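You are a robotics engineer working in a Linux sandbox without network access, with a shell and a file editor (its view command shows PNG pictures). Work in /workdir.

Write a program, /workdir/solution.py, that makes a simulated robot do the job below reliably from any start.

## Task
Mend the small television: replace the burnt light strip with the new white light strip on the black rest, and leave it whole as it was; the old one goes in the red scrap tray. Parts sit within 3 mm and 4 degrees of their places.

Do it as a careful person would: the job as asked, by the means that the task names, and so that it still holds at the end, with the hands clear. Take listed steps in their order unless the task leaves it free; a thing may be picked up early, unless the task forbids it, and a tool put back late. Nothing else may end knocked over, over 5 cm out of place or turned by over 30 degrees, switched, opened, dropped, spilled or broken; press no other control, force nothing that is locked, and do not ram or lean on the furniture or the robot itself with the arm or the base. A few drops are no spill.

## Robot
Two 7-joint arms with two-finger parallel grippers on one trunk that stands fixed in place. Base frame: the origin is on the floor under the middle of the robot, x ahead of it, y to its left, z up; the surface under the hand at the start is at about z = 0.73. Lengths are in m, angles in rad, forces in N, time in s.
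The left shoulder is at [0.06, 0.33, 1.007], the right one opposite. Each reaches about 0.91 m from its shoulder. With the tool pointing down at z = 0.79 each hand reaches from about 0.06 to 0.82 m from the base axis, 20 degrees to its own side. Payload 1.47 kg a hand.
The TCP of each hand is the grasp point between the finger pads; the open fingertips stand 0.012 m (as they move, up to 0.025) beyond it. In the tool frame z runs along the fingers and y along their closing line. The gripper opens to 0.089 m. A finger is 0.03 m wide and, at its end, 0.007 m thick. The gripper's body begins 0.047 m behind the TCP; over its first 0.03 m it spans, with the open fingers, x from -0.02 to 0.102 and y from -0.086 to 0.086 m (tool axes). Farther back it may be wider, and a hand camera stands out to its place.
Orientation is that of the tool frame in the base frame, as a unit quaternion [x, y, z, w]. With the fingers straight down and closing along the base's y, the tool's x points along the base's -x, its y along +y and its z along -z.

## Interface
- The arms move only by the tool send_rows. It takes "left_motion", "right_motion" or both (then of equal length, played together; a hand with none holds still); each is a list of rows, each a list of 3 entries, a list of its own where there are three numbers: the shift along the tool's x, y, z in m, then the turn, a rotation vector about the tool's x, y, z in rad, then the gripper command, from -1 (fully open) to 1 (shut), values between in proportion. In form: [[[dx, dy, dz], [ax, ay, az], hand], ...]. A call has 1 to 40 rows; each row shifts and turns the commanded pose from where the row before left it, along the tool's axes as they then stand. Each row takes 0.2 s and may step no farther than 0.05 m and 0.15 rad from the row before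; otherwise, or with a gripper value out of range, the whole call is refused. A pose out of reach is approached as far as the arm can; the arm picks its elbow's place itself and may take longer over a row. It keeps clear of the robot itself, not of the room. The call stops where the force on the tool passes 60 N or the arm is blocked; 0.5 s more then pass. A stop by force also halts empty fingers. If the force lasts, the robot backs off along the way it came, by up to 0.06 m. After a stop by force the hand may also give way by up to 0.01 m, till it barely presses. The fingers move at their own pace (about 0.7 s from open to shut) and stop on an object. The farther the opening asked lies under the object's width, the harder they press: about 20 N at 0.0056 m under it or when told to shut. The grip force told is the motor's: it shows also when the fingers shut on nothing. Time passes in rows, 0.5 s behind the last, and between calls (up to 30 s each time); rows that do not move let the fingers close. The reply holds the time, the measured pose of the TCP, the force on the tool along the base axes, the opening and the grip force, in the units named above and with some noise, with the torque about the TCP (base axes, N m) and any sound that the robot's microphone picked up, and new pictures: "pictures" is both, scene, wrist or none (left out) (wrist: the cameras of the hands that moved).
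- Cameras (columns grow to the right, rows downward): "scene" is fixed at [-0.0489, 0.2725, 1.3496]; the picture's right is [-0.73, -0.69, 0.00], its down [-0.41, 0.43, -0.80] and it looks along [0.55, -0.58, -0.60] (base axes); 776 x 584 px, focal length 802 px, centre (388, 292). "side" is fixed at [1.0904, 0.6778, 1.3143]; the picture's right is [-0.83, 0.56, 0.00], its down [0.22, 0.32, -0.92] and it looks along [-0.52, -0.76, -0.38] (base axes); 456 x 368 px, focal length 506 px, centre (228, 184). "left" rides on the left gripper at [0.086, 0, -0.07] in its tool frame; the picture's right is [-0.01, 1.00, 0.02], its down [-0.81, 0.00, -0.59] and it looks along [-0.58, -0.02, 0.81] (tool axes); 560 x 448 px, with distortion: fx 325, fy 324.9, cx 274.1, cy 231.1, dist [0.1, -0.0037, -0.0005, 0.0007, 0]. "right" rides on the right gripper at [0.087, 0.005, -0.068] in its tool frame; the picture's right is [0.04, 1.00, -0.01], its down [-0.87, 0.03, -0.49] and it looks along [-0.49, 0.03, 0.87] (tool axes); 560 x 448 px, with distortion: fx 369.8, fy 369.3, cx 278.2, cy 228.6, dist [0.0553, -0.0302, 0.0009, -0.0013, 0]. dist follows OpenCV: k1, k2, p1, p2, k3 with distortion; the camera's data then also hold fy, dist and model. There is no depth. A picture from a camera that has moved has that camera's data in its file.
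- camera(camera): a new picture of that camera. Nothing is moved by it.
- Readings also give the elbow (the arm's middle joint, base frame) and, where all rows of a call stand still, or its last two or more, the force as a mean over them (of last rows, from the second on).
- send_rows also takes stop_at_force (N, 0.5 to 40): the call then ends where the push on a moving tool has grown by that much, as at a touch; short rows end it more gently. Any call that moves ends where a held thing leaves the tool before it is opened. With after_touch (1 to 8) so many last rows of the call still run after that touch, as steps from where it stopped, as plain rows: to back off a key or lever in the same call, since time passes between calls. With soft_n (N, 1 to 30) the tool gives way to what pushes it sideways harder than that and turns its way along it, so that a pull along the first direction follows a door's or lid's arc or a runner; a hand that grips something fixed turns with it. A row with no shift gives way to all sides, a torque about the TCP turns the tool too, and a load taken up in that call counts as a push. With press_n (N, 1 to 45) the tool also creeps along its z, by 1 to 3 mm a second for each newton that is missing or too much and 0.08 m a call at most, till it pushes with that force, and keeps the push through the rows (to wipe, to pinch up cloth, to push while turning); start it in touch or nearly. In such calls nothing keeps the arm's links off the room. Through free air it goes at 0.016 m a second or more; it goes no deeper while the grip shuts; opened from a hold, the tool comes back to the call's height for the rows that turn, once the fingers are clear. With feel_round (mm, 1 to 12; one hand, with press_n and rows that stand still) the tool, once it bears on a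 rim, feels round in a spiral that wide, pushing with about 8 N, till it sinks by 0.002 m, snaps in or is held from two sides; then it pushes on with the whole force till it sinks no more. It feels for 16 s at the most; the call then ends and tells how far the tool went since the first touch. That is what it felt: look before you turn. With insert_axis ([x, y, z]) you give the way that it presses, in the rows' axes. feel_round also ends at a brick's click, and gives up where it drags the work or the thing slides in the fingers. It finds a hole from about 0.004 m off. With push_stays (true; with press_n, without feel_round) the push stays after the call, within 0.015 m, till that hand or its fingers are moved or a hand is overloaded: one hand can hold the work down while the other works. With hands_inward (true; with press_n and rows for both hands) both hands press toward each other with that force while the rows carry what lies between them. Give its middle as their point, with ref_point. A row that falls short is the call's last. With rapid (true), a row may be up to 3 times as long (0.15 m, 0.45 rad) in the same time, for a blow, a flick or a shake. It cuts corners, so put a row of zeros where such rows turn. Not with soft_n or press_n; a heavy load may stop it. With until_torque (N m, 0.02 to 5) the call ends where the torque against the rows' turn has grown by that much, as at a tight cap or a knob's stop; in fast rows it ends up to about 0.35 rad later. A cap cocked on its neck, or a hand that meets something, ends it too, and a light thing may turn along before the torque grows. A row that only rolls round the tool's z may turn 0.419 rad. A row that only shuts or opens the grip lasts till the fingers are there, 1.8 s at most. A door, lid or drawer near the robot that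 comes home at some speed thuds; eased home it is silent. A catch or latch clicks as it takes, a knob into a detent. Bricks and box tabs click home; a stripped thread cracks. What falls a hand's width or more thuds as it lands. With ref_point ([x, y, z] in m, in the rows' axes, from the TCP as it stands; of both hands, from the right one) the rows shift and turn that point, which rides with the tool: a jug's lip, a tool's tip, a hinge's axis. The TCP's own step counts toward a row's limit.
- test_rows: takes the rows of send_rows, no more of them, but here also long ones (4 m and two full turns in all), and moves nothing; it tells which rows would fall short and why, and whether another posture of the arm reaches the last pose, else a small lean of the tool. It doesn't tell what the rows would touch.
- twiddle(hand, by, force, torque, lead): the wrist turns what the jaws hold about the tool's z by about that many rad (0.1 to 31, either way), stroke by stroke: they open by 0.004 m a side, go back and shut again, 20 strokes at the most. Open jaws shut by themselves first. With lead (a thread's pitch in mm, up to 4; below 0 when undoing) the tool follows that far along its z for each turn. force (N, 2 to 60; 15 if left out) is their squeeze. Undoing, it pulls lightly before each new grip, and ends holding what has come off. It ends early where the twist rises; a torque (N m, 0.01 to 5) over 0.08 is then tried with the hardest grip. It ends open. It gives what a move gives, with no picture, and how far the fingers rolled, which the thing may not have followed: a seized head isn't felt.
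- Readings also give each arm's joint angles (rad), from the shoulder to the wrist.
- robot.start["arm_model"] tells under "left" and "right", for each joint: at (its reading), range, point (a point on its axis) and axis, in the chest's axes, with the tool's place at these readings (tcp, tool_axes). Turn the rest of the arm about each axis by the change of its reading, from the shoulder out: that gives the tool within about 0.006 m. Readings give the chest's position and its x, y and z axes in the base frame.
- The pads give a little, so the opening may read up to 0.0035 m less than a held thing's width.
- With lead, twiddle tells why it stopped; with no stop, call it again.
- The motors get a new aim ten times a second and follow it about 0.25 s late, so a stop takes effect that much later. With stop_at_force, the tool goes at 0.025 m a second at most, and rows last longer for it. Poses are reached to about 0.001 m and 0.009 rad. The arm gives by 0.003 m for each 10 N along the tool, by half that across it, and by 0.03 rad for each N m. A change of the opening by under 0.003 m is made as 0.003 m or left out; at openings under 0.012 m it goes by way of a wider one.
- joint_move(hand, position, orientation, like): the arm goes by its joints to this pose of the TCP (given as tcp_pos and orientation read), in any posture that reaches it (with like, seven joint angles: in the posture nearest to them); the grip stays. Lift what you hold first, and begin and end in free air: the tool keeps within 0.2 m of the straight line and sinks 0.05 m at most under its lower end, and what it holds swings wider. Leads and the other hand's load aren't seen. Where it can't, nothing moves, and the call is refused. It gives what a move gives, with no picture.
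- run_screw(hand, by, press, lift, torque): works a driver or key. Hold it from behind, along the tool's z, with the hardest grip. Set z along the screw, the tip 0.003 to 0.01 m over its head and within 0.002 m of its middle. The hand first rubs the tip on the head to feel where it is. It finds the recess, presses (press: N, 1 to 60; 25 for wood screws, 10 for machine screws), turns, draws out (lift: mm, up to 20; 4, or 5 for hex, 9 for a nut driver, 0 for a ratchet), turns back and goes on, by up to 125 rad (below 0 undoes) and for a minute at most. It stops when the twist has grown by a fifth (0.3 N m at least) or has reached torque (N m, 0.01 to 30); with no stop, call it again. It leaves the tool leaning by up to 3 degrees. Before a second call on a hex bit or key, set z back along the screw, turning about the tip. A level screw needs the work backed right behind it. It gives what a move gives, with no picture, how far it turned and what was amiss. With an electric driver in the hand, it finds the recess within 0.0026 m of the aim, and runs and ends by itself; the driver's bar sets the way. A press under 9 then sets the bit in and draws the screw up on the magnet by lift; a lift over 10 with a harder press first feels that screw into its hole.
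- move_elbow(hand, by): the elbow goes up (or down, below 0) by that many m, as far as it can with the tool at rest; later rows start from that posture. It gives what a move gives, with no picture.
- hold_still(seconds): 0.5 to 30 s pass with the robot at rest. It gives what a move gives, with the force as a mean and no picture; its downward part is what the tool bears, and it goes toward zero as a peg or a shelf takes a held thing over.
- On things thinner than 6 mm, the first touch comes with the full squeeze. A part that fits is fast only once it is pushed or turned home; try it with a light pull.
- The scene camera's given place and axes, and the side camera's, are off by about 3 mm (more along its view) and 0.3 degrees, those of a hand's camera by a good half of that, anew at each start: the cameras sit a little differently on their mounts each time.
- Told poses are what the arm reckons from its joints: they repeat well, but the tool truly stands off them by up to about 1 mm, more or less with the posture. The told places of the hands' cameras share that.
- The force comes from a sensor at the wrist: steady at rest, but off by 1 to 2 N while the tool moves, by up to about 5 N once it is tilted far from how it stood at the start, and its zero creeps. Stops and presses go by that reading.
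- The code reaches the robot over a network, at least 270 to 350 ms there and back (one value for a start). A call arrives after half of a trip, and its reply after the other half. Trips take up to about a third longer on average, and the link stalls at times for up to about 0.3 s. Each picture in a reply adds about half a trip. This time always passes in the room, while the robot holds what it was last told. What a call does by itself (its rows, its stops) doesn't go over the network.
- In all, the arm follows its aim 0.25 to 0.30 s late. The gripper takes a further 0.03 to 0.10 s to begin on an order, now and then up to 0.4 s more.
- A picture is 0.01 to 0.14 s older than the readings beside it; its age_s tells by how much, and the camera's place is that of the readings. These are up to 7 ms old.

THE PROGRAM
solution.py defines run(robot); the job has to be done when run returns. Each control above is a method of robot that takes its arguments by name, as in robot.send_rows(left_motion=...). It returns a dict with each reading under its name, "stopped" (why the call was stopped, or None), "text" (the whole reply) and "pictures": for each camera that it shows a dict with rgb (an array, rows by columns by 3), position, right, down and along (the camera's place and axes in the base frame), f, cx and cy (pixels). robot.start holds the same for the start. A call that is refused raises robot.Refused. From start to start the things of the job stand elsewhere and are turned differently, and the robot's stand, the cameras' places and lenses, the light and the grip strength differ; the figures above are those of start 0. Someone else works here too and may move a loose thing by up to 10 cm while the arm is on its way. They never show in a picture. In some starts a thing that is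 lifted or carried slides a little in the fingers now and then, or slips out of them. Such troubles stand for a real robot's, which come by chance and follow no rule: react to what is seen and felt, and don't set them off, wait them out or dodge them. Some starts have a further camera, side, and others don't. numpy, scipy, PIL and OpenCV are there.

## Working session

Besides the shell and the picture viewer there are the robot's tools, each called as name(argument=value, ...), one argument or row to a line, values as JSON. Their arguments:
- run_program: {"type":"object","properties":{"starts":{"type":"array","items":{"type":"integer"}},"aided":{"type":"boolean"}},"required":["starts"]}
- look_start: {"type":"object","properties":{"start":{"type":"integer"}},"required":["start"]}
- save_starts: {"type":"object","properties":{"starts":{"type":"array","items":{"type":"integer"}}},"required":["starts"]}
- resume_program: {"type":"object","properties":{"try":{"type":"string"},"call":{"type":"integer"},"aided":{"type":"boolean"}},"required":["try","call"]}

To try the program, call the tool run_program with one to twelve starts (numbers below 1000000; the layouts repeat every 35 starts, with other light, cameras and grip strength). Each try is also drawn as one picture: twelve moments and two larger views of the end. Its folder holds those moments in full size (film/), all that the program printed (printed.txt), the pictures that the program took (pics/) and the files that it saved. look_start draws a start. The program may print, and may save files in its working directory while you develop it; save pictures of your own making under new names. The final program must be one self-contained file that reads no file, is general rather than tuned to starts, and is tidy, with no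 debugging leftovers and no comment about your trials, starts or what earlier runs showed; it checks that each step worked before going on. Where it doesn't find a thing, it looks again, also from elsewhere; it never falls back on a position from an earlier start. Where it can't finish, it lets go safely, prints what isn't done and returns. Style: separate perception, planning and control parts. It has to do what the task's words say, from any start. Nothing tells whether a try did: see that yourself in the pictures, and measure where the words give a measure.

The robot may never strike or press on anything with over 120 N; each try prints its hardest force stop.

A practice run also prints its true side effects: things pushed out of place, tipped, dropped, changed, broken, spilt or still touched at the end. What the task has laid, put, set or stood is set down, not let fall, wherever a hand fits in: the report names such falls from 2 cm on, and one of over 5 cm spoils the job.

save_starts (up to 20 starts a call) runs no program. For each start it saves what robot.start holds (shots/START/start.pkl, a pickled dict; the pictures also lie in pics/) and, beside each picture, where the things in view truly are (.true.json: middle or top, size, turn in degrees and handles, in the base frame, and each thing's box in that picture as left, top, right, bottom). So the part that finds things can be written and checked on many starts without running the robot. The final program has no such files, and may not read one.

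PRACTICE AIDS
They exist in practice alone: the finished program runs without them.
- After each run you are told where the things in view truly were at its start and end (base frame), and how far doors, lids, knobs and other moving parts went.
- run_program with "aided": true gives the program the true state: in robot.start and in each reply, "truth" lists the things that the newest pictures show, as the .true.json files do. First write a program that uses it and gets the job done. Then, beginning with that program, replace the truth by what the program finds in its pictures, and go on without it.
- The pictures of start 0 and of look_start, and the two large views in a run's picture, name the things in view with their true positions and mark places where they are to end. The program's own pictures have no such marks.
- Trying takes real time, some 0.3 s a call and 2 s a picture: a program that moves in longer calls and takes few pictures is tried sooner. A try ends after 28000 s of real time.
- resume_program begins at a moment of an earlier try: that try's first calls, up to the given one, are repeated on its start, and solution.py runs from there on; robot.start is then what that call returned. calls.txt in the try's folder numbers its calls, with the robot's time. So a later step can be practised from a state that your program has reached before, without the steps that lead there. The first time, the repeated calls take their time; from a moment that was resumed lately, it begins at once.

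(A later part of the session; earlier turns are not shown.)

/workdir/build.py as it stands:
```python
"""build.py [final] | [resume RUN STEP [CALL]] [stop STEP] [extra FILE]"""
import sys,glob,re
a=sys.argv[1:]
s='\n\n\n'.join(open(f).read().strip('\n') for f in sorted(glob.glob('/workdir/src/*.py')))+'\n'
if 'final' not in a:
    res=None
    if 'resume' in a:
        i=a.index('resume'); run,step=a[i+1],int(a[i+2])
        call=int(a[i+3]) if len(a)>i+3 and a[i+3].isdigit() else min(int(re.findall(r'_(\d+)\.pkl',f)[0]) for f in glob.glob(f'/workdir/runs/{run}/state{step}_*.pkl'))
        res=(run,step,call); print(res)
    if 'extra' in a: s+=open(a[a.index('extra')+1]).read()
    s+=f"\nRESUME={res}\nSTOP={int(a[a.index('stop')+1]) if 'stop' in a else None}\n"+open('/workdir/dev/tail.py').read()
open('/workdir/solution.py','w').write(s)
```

```bash
cd /workdir && cat src/70_job.py dev/tail.py dev/sub.py dev/plan.py dev/all.sh dev/mk.py
```

```text
# =============================================================================
# The job
# =============================================================================

ATTEMPTS = 4    # at each step


class Repair(Worker):
    """Each step can be begun again from wherever a failed attempt has left the parts."""

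    def __init__(self, robot):
        super().__init__(robot)
        self.first_views = [View(picture, self.hands.tool(name), FULL_OPENING, self.hands.mount_errors[name])
                            if name in HANDS else View(picture) for name, picture in robot.start["pictures"].items()]
        self.latched = True
        self.side = None    # of the burnt strip

    def steps(self):
        return [("find the television", self.find_set),
                ("find the new strip and the scrap tray", self.find_loose_parts),
                ("take off the screen", self.take_off_screen),
                ("take off the diffuser", self.take_off_diffuser),
                ("tell which strip is burnt", self.find_burnt_strip),
                ("pull the first post", functools.partial(self.pull_post, 1)),
                ("pull the second post", functools.partial(self.pull_post, -1)),
                ("put the burnt strip in the scrap tray", self.scrap_old_strip),
                ("fit the new strip", self.fit_new_strip),
                ("press on the first post", functools.partial(self.refit_post, 1)),
                ("press on the second post", functools.partial(self.refit_post, -1)),
                ("put back the diffuser", self.refit_diffuser),
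                ("put back the screen", self.refit_screen),
                ("click the screen home", self.click_screen)]

    def find_set(self):
        sightings = [spot_screen(view, shift(0.55, 0, 0.79), 0.6) for view in self.first_views]
        rough = required(max(filter(None, sightings), key=lambda s: s.support * s.share, default=None), "no screen")
        self.use(Bench(rough.pose, rough.growth), self.first_views)
        hand, tool = self.choose_view(self.bench.screen.corners(margin=0.04))
        views = [self.look_from(hand, tool)]
        views.append(self.look_from(hand, required(self.planner.sidestep(hand, self.bench.screen.corners(margin=0.015)), "no view")))
        exact = required(measure_screen(views, rough.pose), "the screen doesn't show from nearby")
        self.first_views += views + [self.look("scene")]
        self.use(Bench(exact.pose, exact.growth), self.first_views)

    def find_loose_parts(self):
        for part, rest_height in ((self.bench.new_strip, 0.012), (self.bench.tray, 0.0)):
            near = raised(self.bench.on_table(part, self.bench.case.pose @ shift(-0.1)), rest_height)
            for views in ([view for view in self.first_views if view.tool is not None], self.first_views[:1]):
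                if part.pose is None:
                    part.pose = self.scan(part, views, near, 0.4)
            if part.pose is None:
                self.locate(part)

    def take_off_screen(self):
        bench, screen = self.bench, self.bench.screen
        if self.latched:
            _, _, prop, outward = self.pick(screen, self.planner.pry)
            self.latched = not self.pry(prop, outward)
            self.let_go()
            if self.latched:
                raise Trouble("its catch doesn't let go")
        for side in (1, -1):
            if not self.planner.parking(screen):
                beside = bench.on_table(screen, bench.case.pose @ shift(-0.05, side * 0.3))
                self.first_views.append(self.view_of(screen.corners(beside, margin=0.04)))
                self.use(bench, self.first_views)
        _, _, place = self.pick(screen, lambda: self.planner.parking(screen))
        if screen in bench.in_set:
            self.latched = not self.pull(most_load=4.5)
            if self.latched:
                raise Trouble("its catch still holds")
            bench.put_in_set(bench.diffuser, shift(z=bench.diffuser.seat_height))
        self.set_down(place)

    def take_off_diffuser(self):
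        diffuser, screen = self.bench.diffuser, self.bench.screen
        self.inspect(screen)
        place = raised(self.bench.on_table(screen, screen.pose), -diffuser.bottom)
        self.pick(diffuser, lambda: self.planner.grip(diffuser, place))
        self.set_down(place)

    def bring_over(self, panel, base, height):
        """Carry a panel to just above its place on a base, while the other hand watches; returns that place."""
        hand, grip = self.pick(panel, lambda: self.planner.grip(panel, raised(base.pose, height)))
        for _ in range(3):
            place = raised(base.pose, height)
            room = self.planner.carry_room(hand, panel, grip, self.planner.carry_path(panel, place))
            points = np.vstack([base.corners(margin=0.005), panel.corners(raised(place, 0.025), margin=0.005)])
            if not self.track(base, self.view_of(points, keep_out=room)):
                self.locate(base)
            elif difference(place, raised(base.pose, height))[0] < 0.012:
                place = raised(level(base.pose[:3, 3], yaw_of(base.pose)), height)
                self.carry(place)
                self.see_held(self.look(OTHER[hand]))
                return place
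        raise Trouble(f"the {base.name} doesn't show where it was seen before")

    def set_down(self, place):
        part = self.hold.part
        self.carry(place)
        if self.lower(place) > 0.006:
            raise Trouble(f"something lies where the {part.name} is to go")
        part.pose = place
        return self.release()

    def find_burnt_strip(self):
        bench, case = self.bench, self.bench.case
        view = self.view_of(case.corners(margin=0.015))
        if not self.track(case, view):
            self.locate(case)
            raise Trouble("the case has been moved")
        redness = {side: bench.old_strip.board_redness([view], case.pose @ case.seat(side)) for side in (-1, 1)}
        self.side = max(redness, key=redness.get)
        if not redness[self.side] > redness[-self.side] + 0.1:
            raise Trouble("both strips look alike")
        bench.put_in_set(bench.old_strip, case.seat(self.side))
        for (side, end), post in bench.posts.items():
            bench.put_in_set(post, case.pin(side, end))

    def pull_post(self, end):
        case, post = self.bench.case, self.bench.posts[self.side, end]
        lane = shift(0, end * 0.08 * case.scale, -case.depth)
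        self.pick(post, lambda: self.planner.grip(post, case.pose @ lane))
        if post in self.bench.in_set and not self.pull(most_load=2.0, twist=0.25):
            raise Trouble("it doesn't come off")
        self.move_held(*(raised(case.pose @ place, 0.011) for place in (case.pin(self.side, end), raised(lane, 0.002))), step=0.012)
        self.lower(case.pose @ lane, creep=0.004)
        self.release()
        self.bench.put_in_set(post, lane)

    def scrap_old_strip(self):
        strip, tray = self.bench.old_strip, self.bench.tray
        self.inspect(tray)
        place = facing(raised(tray.pose, -tray.depth - strip.bottom), strip.pose)
        self.pick(strip, lambda: self.planner.grip(strip, place))
        self.bench.case.filled_seats = (-self.side,)
        self.set_down(place)

    def fit_new_strip(self):
        strip, case = self.bench.new_strip, self.bench.case
        strip.pose = facing(strip.pose, case.pose)
        hand, _ = self.pick(strip, lambda: self.planner.grip(strip, case.pose @ case.seat(self.side)))
        self.carry(case.pose @ case.seat(self.side))
        strip.outline_shows = False
        for height in (0.014, 0.011):
            view = self.look(hand)
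            if not self.track(case, view):
                raise Trouble("not seen")
            self.see_held(view)
            self.move_held(raised(case.pose @ case.seat(self.side), height), step=0.01)
        print("short", self.lower(case.pose @ case.seat(self.side)))
        self.release()
        view = self.look(hand)
        self.track(case, view), self.track(strip, view)
        print("seated", difference(strip.pose, case.pose @ case.seat(self.side)))
        self.bench.put_in_set(strip, case.seat(self.side))
        case.filled_seats = (-1, 1)

    def refit_post(self, end):
        case, post = self.bench.case, self.bench.posts[self.side, end]
        hand, _ = self.pick(post, lambda: self.planner.grip(post, case.pose @ case.pin(self.side, end)))
        goal = case.pose @ case.pin(self.side, end)
        self.move_held(raised(post.pose, 0.013), raised(goal, 0.011), step=0.012)
        self.look(hand)
        self.hands.heard()
        print("short", self.lower(goal))
        print("click", self.press(hand, 20.0))
        self.release()
        self.bench.put_in_set(post, case.pin(self.side, end))
        self.track(post, self.look(hand))

    def refit_diffuser(self):
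        self.refit_panel(self.bench.diffuser, self.bench.case, self.bench.diffuser.seat_height)

    def refit_screen(self):
        screen, diffuser = self.bench.screen, self.bench.diffuser
        self.refit_panel(screen, diffuser, screen.seat_height - diffuser.seat_height)

    def refit_panel(self, panel, base, height):
        place, overlap = self.bring_over(panel, base, height), -panel.bottom - height
        watcher = OTHER[self.hold.hand]
        for gap in (0.005, 0.003):
            self.move_held(raised(place, overlap + gap), step=0.005)
            self.see_held(self.look(watcher))
        self.move_held(raised(place, overlap + 0.002), step=0.005)
        print("short", self.lower(place, creep=0.03))
        self.release()
        self.track(panel, self.look(watcher))
        print("seated", (inverse(place) @ panel.pose)[:3, 3], rotation_vector(inverse(place) @ panel.pose))
        self.bench.in_set.append(panel)

    def click_screen(self):
        screen = self.bench.screen
        hand, pose = self.hover(screen, lambda: self.planner.fingertip_on(screen, -screen.depth * Z), 0.0)
        target = screen.pose @ pose
        self.go(hand, raised(target, 0.008))
        self.hands.heard()
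        self.hands.touch(hand, raised(target, -0.008))
        print("click", self.press(hand, 35.0))
        self.go(hand, raised(target, HOVER))
        self.inspect(screen)


def run(robot):
    repair = Repair(robot)
    steps = repair.steps()
    for index, (name, step) in enumerate(steps):
        for _ in range(ATTEMPTS):
            try:
                step()
                break
            except Trouble as trouble:
                print(f"Couldn't {name}: {trouble}.")
                repair.let_go()
        else:
            print("Not done:", "; ".join(name for name, _ in steps[index:]))
            break


# ----------------------------------------------------------------- development only
import pickle as _pk, time as _time, traceback as _tb
np.set_printoptions(suppress=True, precision=4, linewidth=200)
import builtins as _bi
_LOGF = open('log.txt', 'w')
def print(*a):
    _bi.print(*a, file=_LOGF, flush=True)
    if not str(a[0]).startswith((' ', '==', 'TROUBLE')): _bi.print(*a)
class _Log:
    def __init__(s, robot, n=0):
        s._r = robot; s.start = robot.start; s.Refused = robot.Refused; s.n = n; s.truth = []; s.t = 0
    def __getattr__(s, name):
        f = getattr(s._r, name)
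        def call(**kw):
            try: rep = f(**kw)
            except s.Refused as e:
                print('   REFUSED', name, e); raise
            s.n += 1
            if rep.get('truth') and name == 'camera': s.truth = rep['truth']
            if name != 'camera':
                h = kw.get('hand') or ('left' if 'left_motion' in kw else 'right'); s.t = rep['time_s']
                extra = [l[:150] for l in rep['text'].split('\n') if not l.startswith(('left_', 'right_', 'chest', 'time_s')) and 'joints allow' not in l]
                extra = [('touch' if 'changed by as much' in l else l) for l in extra]
                print('  %d %s %s%s t%.0f p%s F%s w%.4f q3=%.2f q7=%.2f %s' % (s.n, name[:5], h[0], len(kw.get(h + '_motion', [])) or '', rep['time_s'], rep[h + '_tcp_pos'],
                      rep.get(h + '_mean force', rep[h + '_ft_force']), rep[h + '_gripper_width'], rep[h + '_joint angles'][2], rep[h + '_joint angles'][6], extra or ''))
                if 'left_motion' in kw and 'right_motion' in kw: print('          r p%s F%s w%.4f' % (rep['right_tcp_pos'], rep.get('right_mean force', rep['right_ft_force']), rep['right_gripper_width']))
            return rep
        return call
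class _P(_pk.Pickler):
    def persistent_id(s, o):
        if isinstance(o, _Log): return 'robot'
        if isinstance(o, type) and globals().get(o.__name__) is o and o.__module__ == __name__: return o.__name__
class _U(_pk.Unpickler):
    def persistent_load(s, k): return _L if k == 'robot' else globals()[k]
View.__getstate__ = lambda s: {**s.__dict__, 'rgb': s.rgb.astype(np.uint8), '_channels': {}}
def _setstate(s, d): s.__dict__.update(d); s.rgb = s.rgb.astype(np.float32)
View.__setstate__ = _setstate
def _dump(o, name):
    with open(name, 'wb') as f: _P(f).dump(o)
_look = Worker.look
def _look2(s, camera):
    v = _look(s, camera); v.n = _L.n; print('  %d look %s' % (_L.n, camera))
    b = s.bench
    _dump(dict(view=v, truth=_L.truth, parts=b.placed_parts() if b else []), 'v%03d.pkl' % _L.n); return v
Worker.look = _look2
_TRUE = {'screen': 'silver-framed screen', 'diffuser': 'white diffuser panel', 'case': 'small television case', 'burnt strip': 'burnt light strip',
         'new strip': 'white light strip', 'post': 'blue support post', 'scrap tray': 'red scrap tray'}
_best = best_sighting
def best_sighting(part, views, guesses, freedom, slack=0.005, least_share=0.6):
    s = _best(part, views, guesses, freedom, slack, least_share); ok = s is not None
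    if not ok and guesses: s = max((fit(part, views, g, freedom, slack) for g in guesses), key=lambda s: s.support * s.share)
    if s:
        mid = apply(s.pose, (0, 0, (part.top + part.bottom) / 2)); err = ''
        ts = [t for t in _L.truth if t['name'] == _TRUE[part.name]]
        if ts:
            t = min(ts, key=lambda t: np.linalg.norm(mid - t['centre']))
            err = 'ERR %s %.1f' % (((mid - t['centre']) * 1000).round(1), (np.degrees(yaw_of(s.pose)) - t['yaw']) % 180 - 90)
        print('     %s %s %s %s size %.4f n%d %.2f moved %s %s' % ('saw' if ok else 'MISSED', part.name, s.pose[:3, 3], np.degrees([yaw_of(s.pose), s.pose[2, 0], s.pose[2, 1]]).round(1),
              s.growth * part.scale, s.support, s.share, ((s.pose[:3, 3] - guesses[0][:3, 3]) * 1000).round(1), err))
    return s if ok else None
_run, _steps, _Repair = run, Repair.steps, Repair
def run(robot):
    global _L
    _L = _Log(robot, RESUME[2] if RESUME else 0)
    def steps(s):
        def wrap(i, name, step):
            def go():
                print('== step %d %s: call %d t%.0f cpu %.0f' % (i, name, _L.n, _L.t, _time.process_time()))
                if i: _dump(s, 'state%d_%d.pkl' % (i, _L.n))
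                if i == STOP: raise SystemExit
                try: step()
                except Trouble as e:
                    print('TROUBLE', name, '->', e); raise
            return name, go
        return [wrap(i, *x) for i, x in enumerate(_steps(s))][RESUME[1] if RESUME else 0:]
    Repair.steps = steps
    if RESUME:
        old = _U(open('/workdir/runs/%s/state%d_%d.pkl' % RESUME, 'rb')).load()
        Repair.__init__ = lambda s, robot: s.__dict__.update(old.__dict__)
    try: _run(_L)
    except SystemExit: pass
    print('END call %d t%.0f cpu %.0f' % (_L.n, _L.t, _time.process_time()))
def sub(f,a,b):
    f='/workdir/'+f
    s=open(f).read(); assert s.count(a)==1,(f,a,s.count(a)); open(f,'w').write(s.replace(a,b))

G='src/10_geometry.py'; V='src/20_view.py'; T='src/30_parts.py'; F='src/35_finding.py'; P='src/40_planning.py'; C='src/50_control.py'; S='src/60_skills.py'; J='src/70_job.py'
def cut(f,a,b,new):
    s=open('/workdir/'+f).read(); i=s.index(a); j=s.index(b,i) if b else len(s); open('/workdir/'+f,'w').write(s[:i]+new+s[j:])
exec(open('/workdir/dev/env.py').read())
import os
class Fake:
    """kinematic robot, perfect perception"""
    class Refused(Exception): pass
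    def __init__(s,n):
        s.start=shots.start(n); s.r=dict(s.start); s.arms={h:Arm(s.start,h) for h in HANDS}; s.t=0; s.n=0; s.log=[]
    def set(s,h,T,w=None):
        s.r[h+'_tcp_pos']=T[:3,3].tolist(); s.r[h+'_orientation']=Rotation.from_matrix(T[:3,:3]).as_quat().tolist()
        q=s.arms[h].posture(T)
        if q is not None: s.r[h+'_joint angles']=q.tolist()
        elif s.n>4: s.log.append('unreach')
        if w is not None: s.r[h+'_gripper_width']=w
        g=gap_between(*[s.arms[k].balls(np.array(s.r[k+'_joint angles']),s.r[k+'_gripper_width']) for k in HANDS])
        if g<(-0.02 if s.r['left_gripper_width']==s.r['right_gripper_width']==0.0128 else 0): s.log.append('gap %.3f'%g)
        s.n+=1
        return {**s.r,'stopped':None,'heard':'pop snap'}
    def send_rows(s,**kw):
        for h in HANDS:
            if h+'_motion' not in kw: continue
            T=tool_of(s.r,h)
            for d,a,g in kw[h+'_motion'][:-3 if 'stop_at_force' in kw and len(kw[h+'_motion'])>3 else None]:
                assert np.linalg.norm(d)<=0.05 and np.linalg.norm(a)<=0.15; T=T@shift(*d)@turn(a); s.t+=0.2
            s.t+=0.9
            rep=s.set(h,T,(1-g)/2*FULL_OPENING if g<1 else 0.0128)
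        return rep
    def joint_move(s,hand,position,orientation,like):
        s.t+=3; s.log.append('j'+hand[0]); return s.set(hand,pose_of(Rotation.from_quat(orientation).as_matrix(),position))
    def camera(s,camera):
        s.n+=1; s.log.append('c'+camera[0]); p=dict(s.start['pictures'][camera])
        if camera in HANDS:
            C=tool_of(s.r,camera)@inverse(tool_of(s.start,camera))@View(p).camera
            p.update(rgb=np.full_like(p['rgb'],100),right=C[:3,0],down=C[:3,1],along=C[:3,2],position=C[:3,3])
        return {'pictures':{camera:p}}
def trial(n,side,jit=0,verbose=False):
    global spot_screen,measure_screen
    rng=np.random.default_rng(n*7+side+1+int(jit*1000))
    th=shots.truth(n); t=th['silver-framed screen']; S=t['size'][0]/0.2654
    P=level((*t['centre'][:2],t['foot_top_z'][1]),np.radians(t['yaw']+90))
    spot_screen=measure_screen=lambda *a:Sighting(P,S,100,1)
    f=Fake(n); R=Repair(f)
    def scan(part,*a,**k):
        t=th['red scrap tray' if isinstance(part,Tray) else 'white light strip']
        return facing(level((*t['centre'][:2],t['centre'][2]-(part.top+part.bottom)/2),np.radians(t['yaw']+90)),P)
    R.scan=scan; R.track=lambda *a,**k:True
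    Strip.board_redness=lambda s,v,pose: float(side*(inverse(R.bench.case.pose)@pose)[0,3]>0)
    hover=R.hover
    def hover2(part,*a):
        c=hover(part,*a); hand,grip=c[:2]
        f.log.append('[%s %d/%d]'%(hand[0].upper(),np.degrees(yaw_of(grip)).round(),np.degrees(np.arcsin(grip[2,0])).round())); return c
    R.hover=hover2
    vo=R.view_of
    def vo2(points,*a,**k):
        v=vo(points,*a,**k); d=v.eye-points.mean(0)
        if 'keep_out' in k: f.log.append('W%.2f/%d'%(np.linalg.norm(d),np.degrees(np.arccos(unit(d)[2]))))
        return v
    R.view_of=vo2
    out=[]; t0=time.process_time()
    import io,contextlib
    for name,step in R.steps():
        try:
            with contextlib.redirect_stdout(io.StringIO()): step()
        except Trouble as e: f.log.append('TROUBLE %s: %s'%(name,e)); break
        if name=='take off the screen':
            q=inverse(R.bench.case.pose)@R.bench.screen.pose; f.log.append('park(%.2f %.2f %d)'%(*q[:2,3],np.degrees(yaw_of(q))))
        f.log.append('|')
    print(n,side,'n%d t%d cpu%d'%(f.n,f.t,time.process_time()-t0),' '.join(x for x in f.log if verbose or x[0] not in 'c|j'),flush=True)
    return R
if __name__=='__main__':
    for n in ([int(x) for x in sys.argv[1:]] or range(35)): trial(n,int(os.environ.get('SIDE',1)))
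cd /workdir; export OMP_NUM_THREADS=1
python dev/plan.py $(seq 0 17) > /tmp/p0.txt 2>&1 & python dev/plan.py $(seq 18 34) > /tmp/p1.txt 2>&1; wait; cat /tmp/p0.txt /tmp/p1.txt > /tmp/p.txt
import glob,sys
s='\n\n\n'.join(open(f).read().strip('\n') for f in sorted(glob.glob('/workdir/src/[1-5]*.py')))+'\n'
a=s.index('        pictures = robot.start["pictures"]\n        self.mounts'); b=s.index('    def tool(self, hand)')
s=s[:a]+'\n'+s[b:]
open('/workdir/solution.py','w').write(s+open('/tmp/x.py').read())
```

View /workdir/start0/pics/000_scene.png

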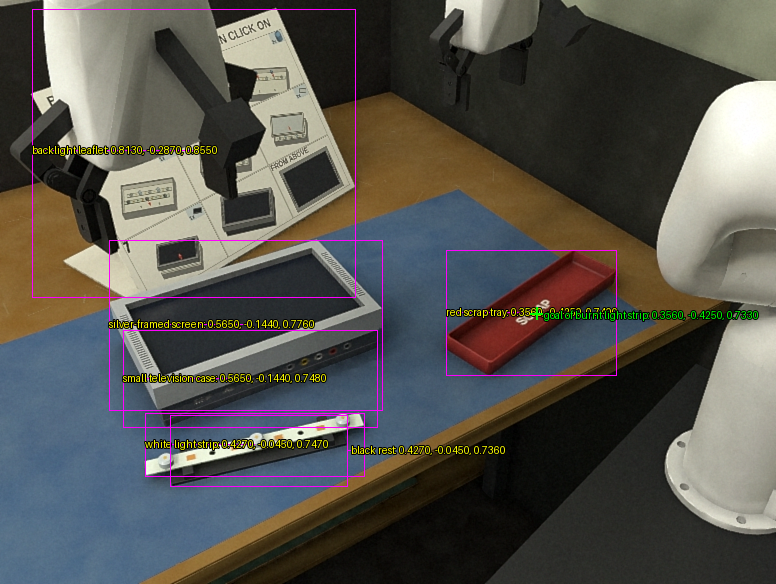

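```bash
cd /workdir && python build.py
```

```text
(no output)
```

run_program(
  starts=[0,3],
  aided=true,
)

```text
start 0: the program ran to its end; ended at 401 s after 208 calls; force stops 0; side effects: none; picture: runs/031_start0/film.png
truly, at the start (base frame, m): small television case middle [0.565, -0.144, 0.748], turned -106.0 degrees; white light strip middle [0.427, -0.045, 0.747], turned -119.0 degrees; silver-framed screen middle [0.565, -0.144, 0.776], turned -106.0 degrees; scrap top [0.356, -0.425, 0.733], turned -92.0 degrees; red scrap tray middle [0.356, -0.425, 0.74], turned -92.0 degrees; black rest middle [0.427, -0.045, 0.736], turned -119.0 degrees; backlight leaflet middle [0.813, -0.287, 0.855], turned -84.0 degrees
truly, at the end (base frame, m): small television case middle [0.564, -0.146, 0.748], turned -106.0 degrees; white light strip middle [0.528, -0.137, 0.746], turned -106.0 degrees; silver-framed screen middle [0.564, -0.146, 0.776], turned -106.0 degrees; burnt light strip middle [0.355, -0.424, 0.738], turned -91.0 degrees; scrap top [0.356, -0.425, 0.733], turned -92.0 degrees; black rest middle [0.427, -0.045, 0.736], turned -119.0 degrees; red scrap tray middle [0.356, -0.425, 0.74], turned -92.0 degrees; backlight leaflet middle [0.813, -0.287, 0.855], turned -84.0 degrees
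short 0.0005234063506109887
seated (np.float64(0.0009023745650734063), np.float64(0.0024587202209120683))
short 0.004668895873385481
click True
short 0.004321406204134348
click True
short -7.616788959219356e-06
seated [ 0.0003 -0.0001  0.0002] [-0.0025 -0.0024 -0.0014]
short 0.000578502637661682
seated [-0.0004 -0.0002  0.0007] [-0.0008 -0.0023 -0.002 ]
click True
END call 208 t401 cpu 21

start 3: the program ran to its end; ended at 276 s after 131 calls; force stops 0; side effects: none; picture: runs/031_start3/film.png
truly, at the start (base frame, m): small television case middle [0.585, 0.028, 0.748], turned -82.0 degrees; white light strip middle [0.355, 0.228, 0.744], turned 90.0 degrees; silver-framed screen middle [0.585, 0.028, 0.778], turned -82.0 degrees; scrap top [0.416, -0.174, 0.732], turned -77.0 degrees; black rest middle [0.361, 0.239, 0.733], turned -79.0 degrees; red scrap tray middle [0.416, -0.174, 0.739], turned -77.0 degrees; backlight leaflet middle [0.829, 0.163, 0.858], turned -77.0 degrees
truly, at the end (base frame, m): small television case middle [0.585, 0.027, 0.748], turned -82.0 degrees; white light strip middle [0.625, 0.033, 0.746], turned -82.0 degrees; white light strip middle [0.355, 0.228, 0.744], turned 90.0 degrees; white diffuser panel middle [0.54, 0.348, 0.768], turned -82.0 degrees; silver-framed screen middle [0.541, 0.345, 0.743], turned -82.0 degrees; blue support post middle [0.619, 0.081, 0.752], turned -82.0 degrees; blue support post middle [0.633, -0.015, 0.752], turned -82.0 degrees; blue support post middle [0.574, 0.112, 0.75], turned -82.0 degrees; blue support post middle [0.598, -0.059, 0.75], turned -82.0 degrees; burnt light strip middle [0.544, 0.021, 0.746], turned -82.0 degrees; scrap top [0.416,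 -0.174, 0.732], turned -77.0 degrees; red scrap tray middle [0.416, -0.174, 0.739], turned -77.0 degrees; black rest middle [0.361, 0.239, 0.733], turned -79.0 degrees; backlight leaflet middle [0.829, 0.163, 0.858], turned -77.0 degrees
Couldn't take off the screen: the right hand was stopped on its way.
Couldn't put the burnt strip in the scrap tray: the right hand was stopped on its way.
Couldn't put the burnt strip in the scrap tray: the right hand was stopped on its way.
Couldn't put the burnt strip in the scrap tray: the right hand was stopped on its way.
Couldn't put the burnt strip in the scrap tray: the right hand was stopped on its way.
Not done: put the burnt strip in the scrap tray; fit the new strip; press on the first post; press on the second post; put back the diffuser; put back the screen; click the screen home
END call 131 t276 cpu 19
```

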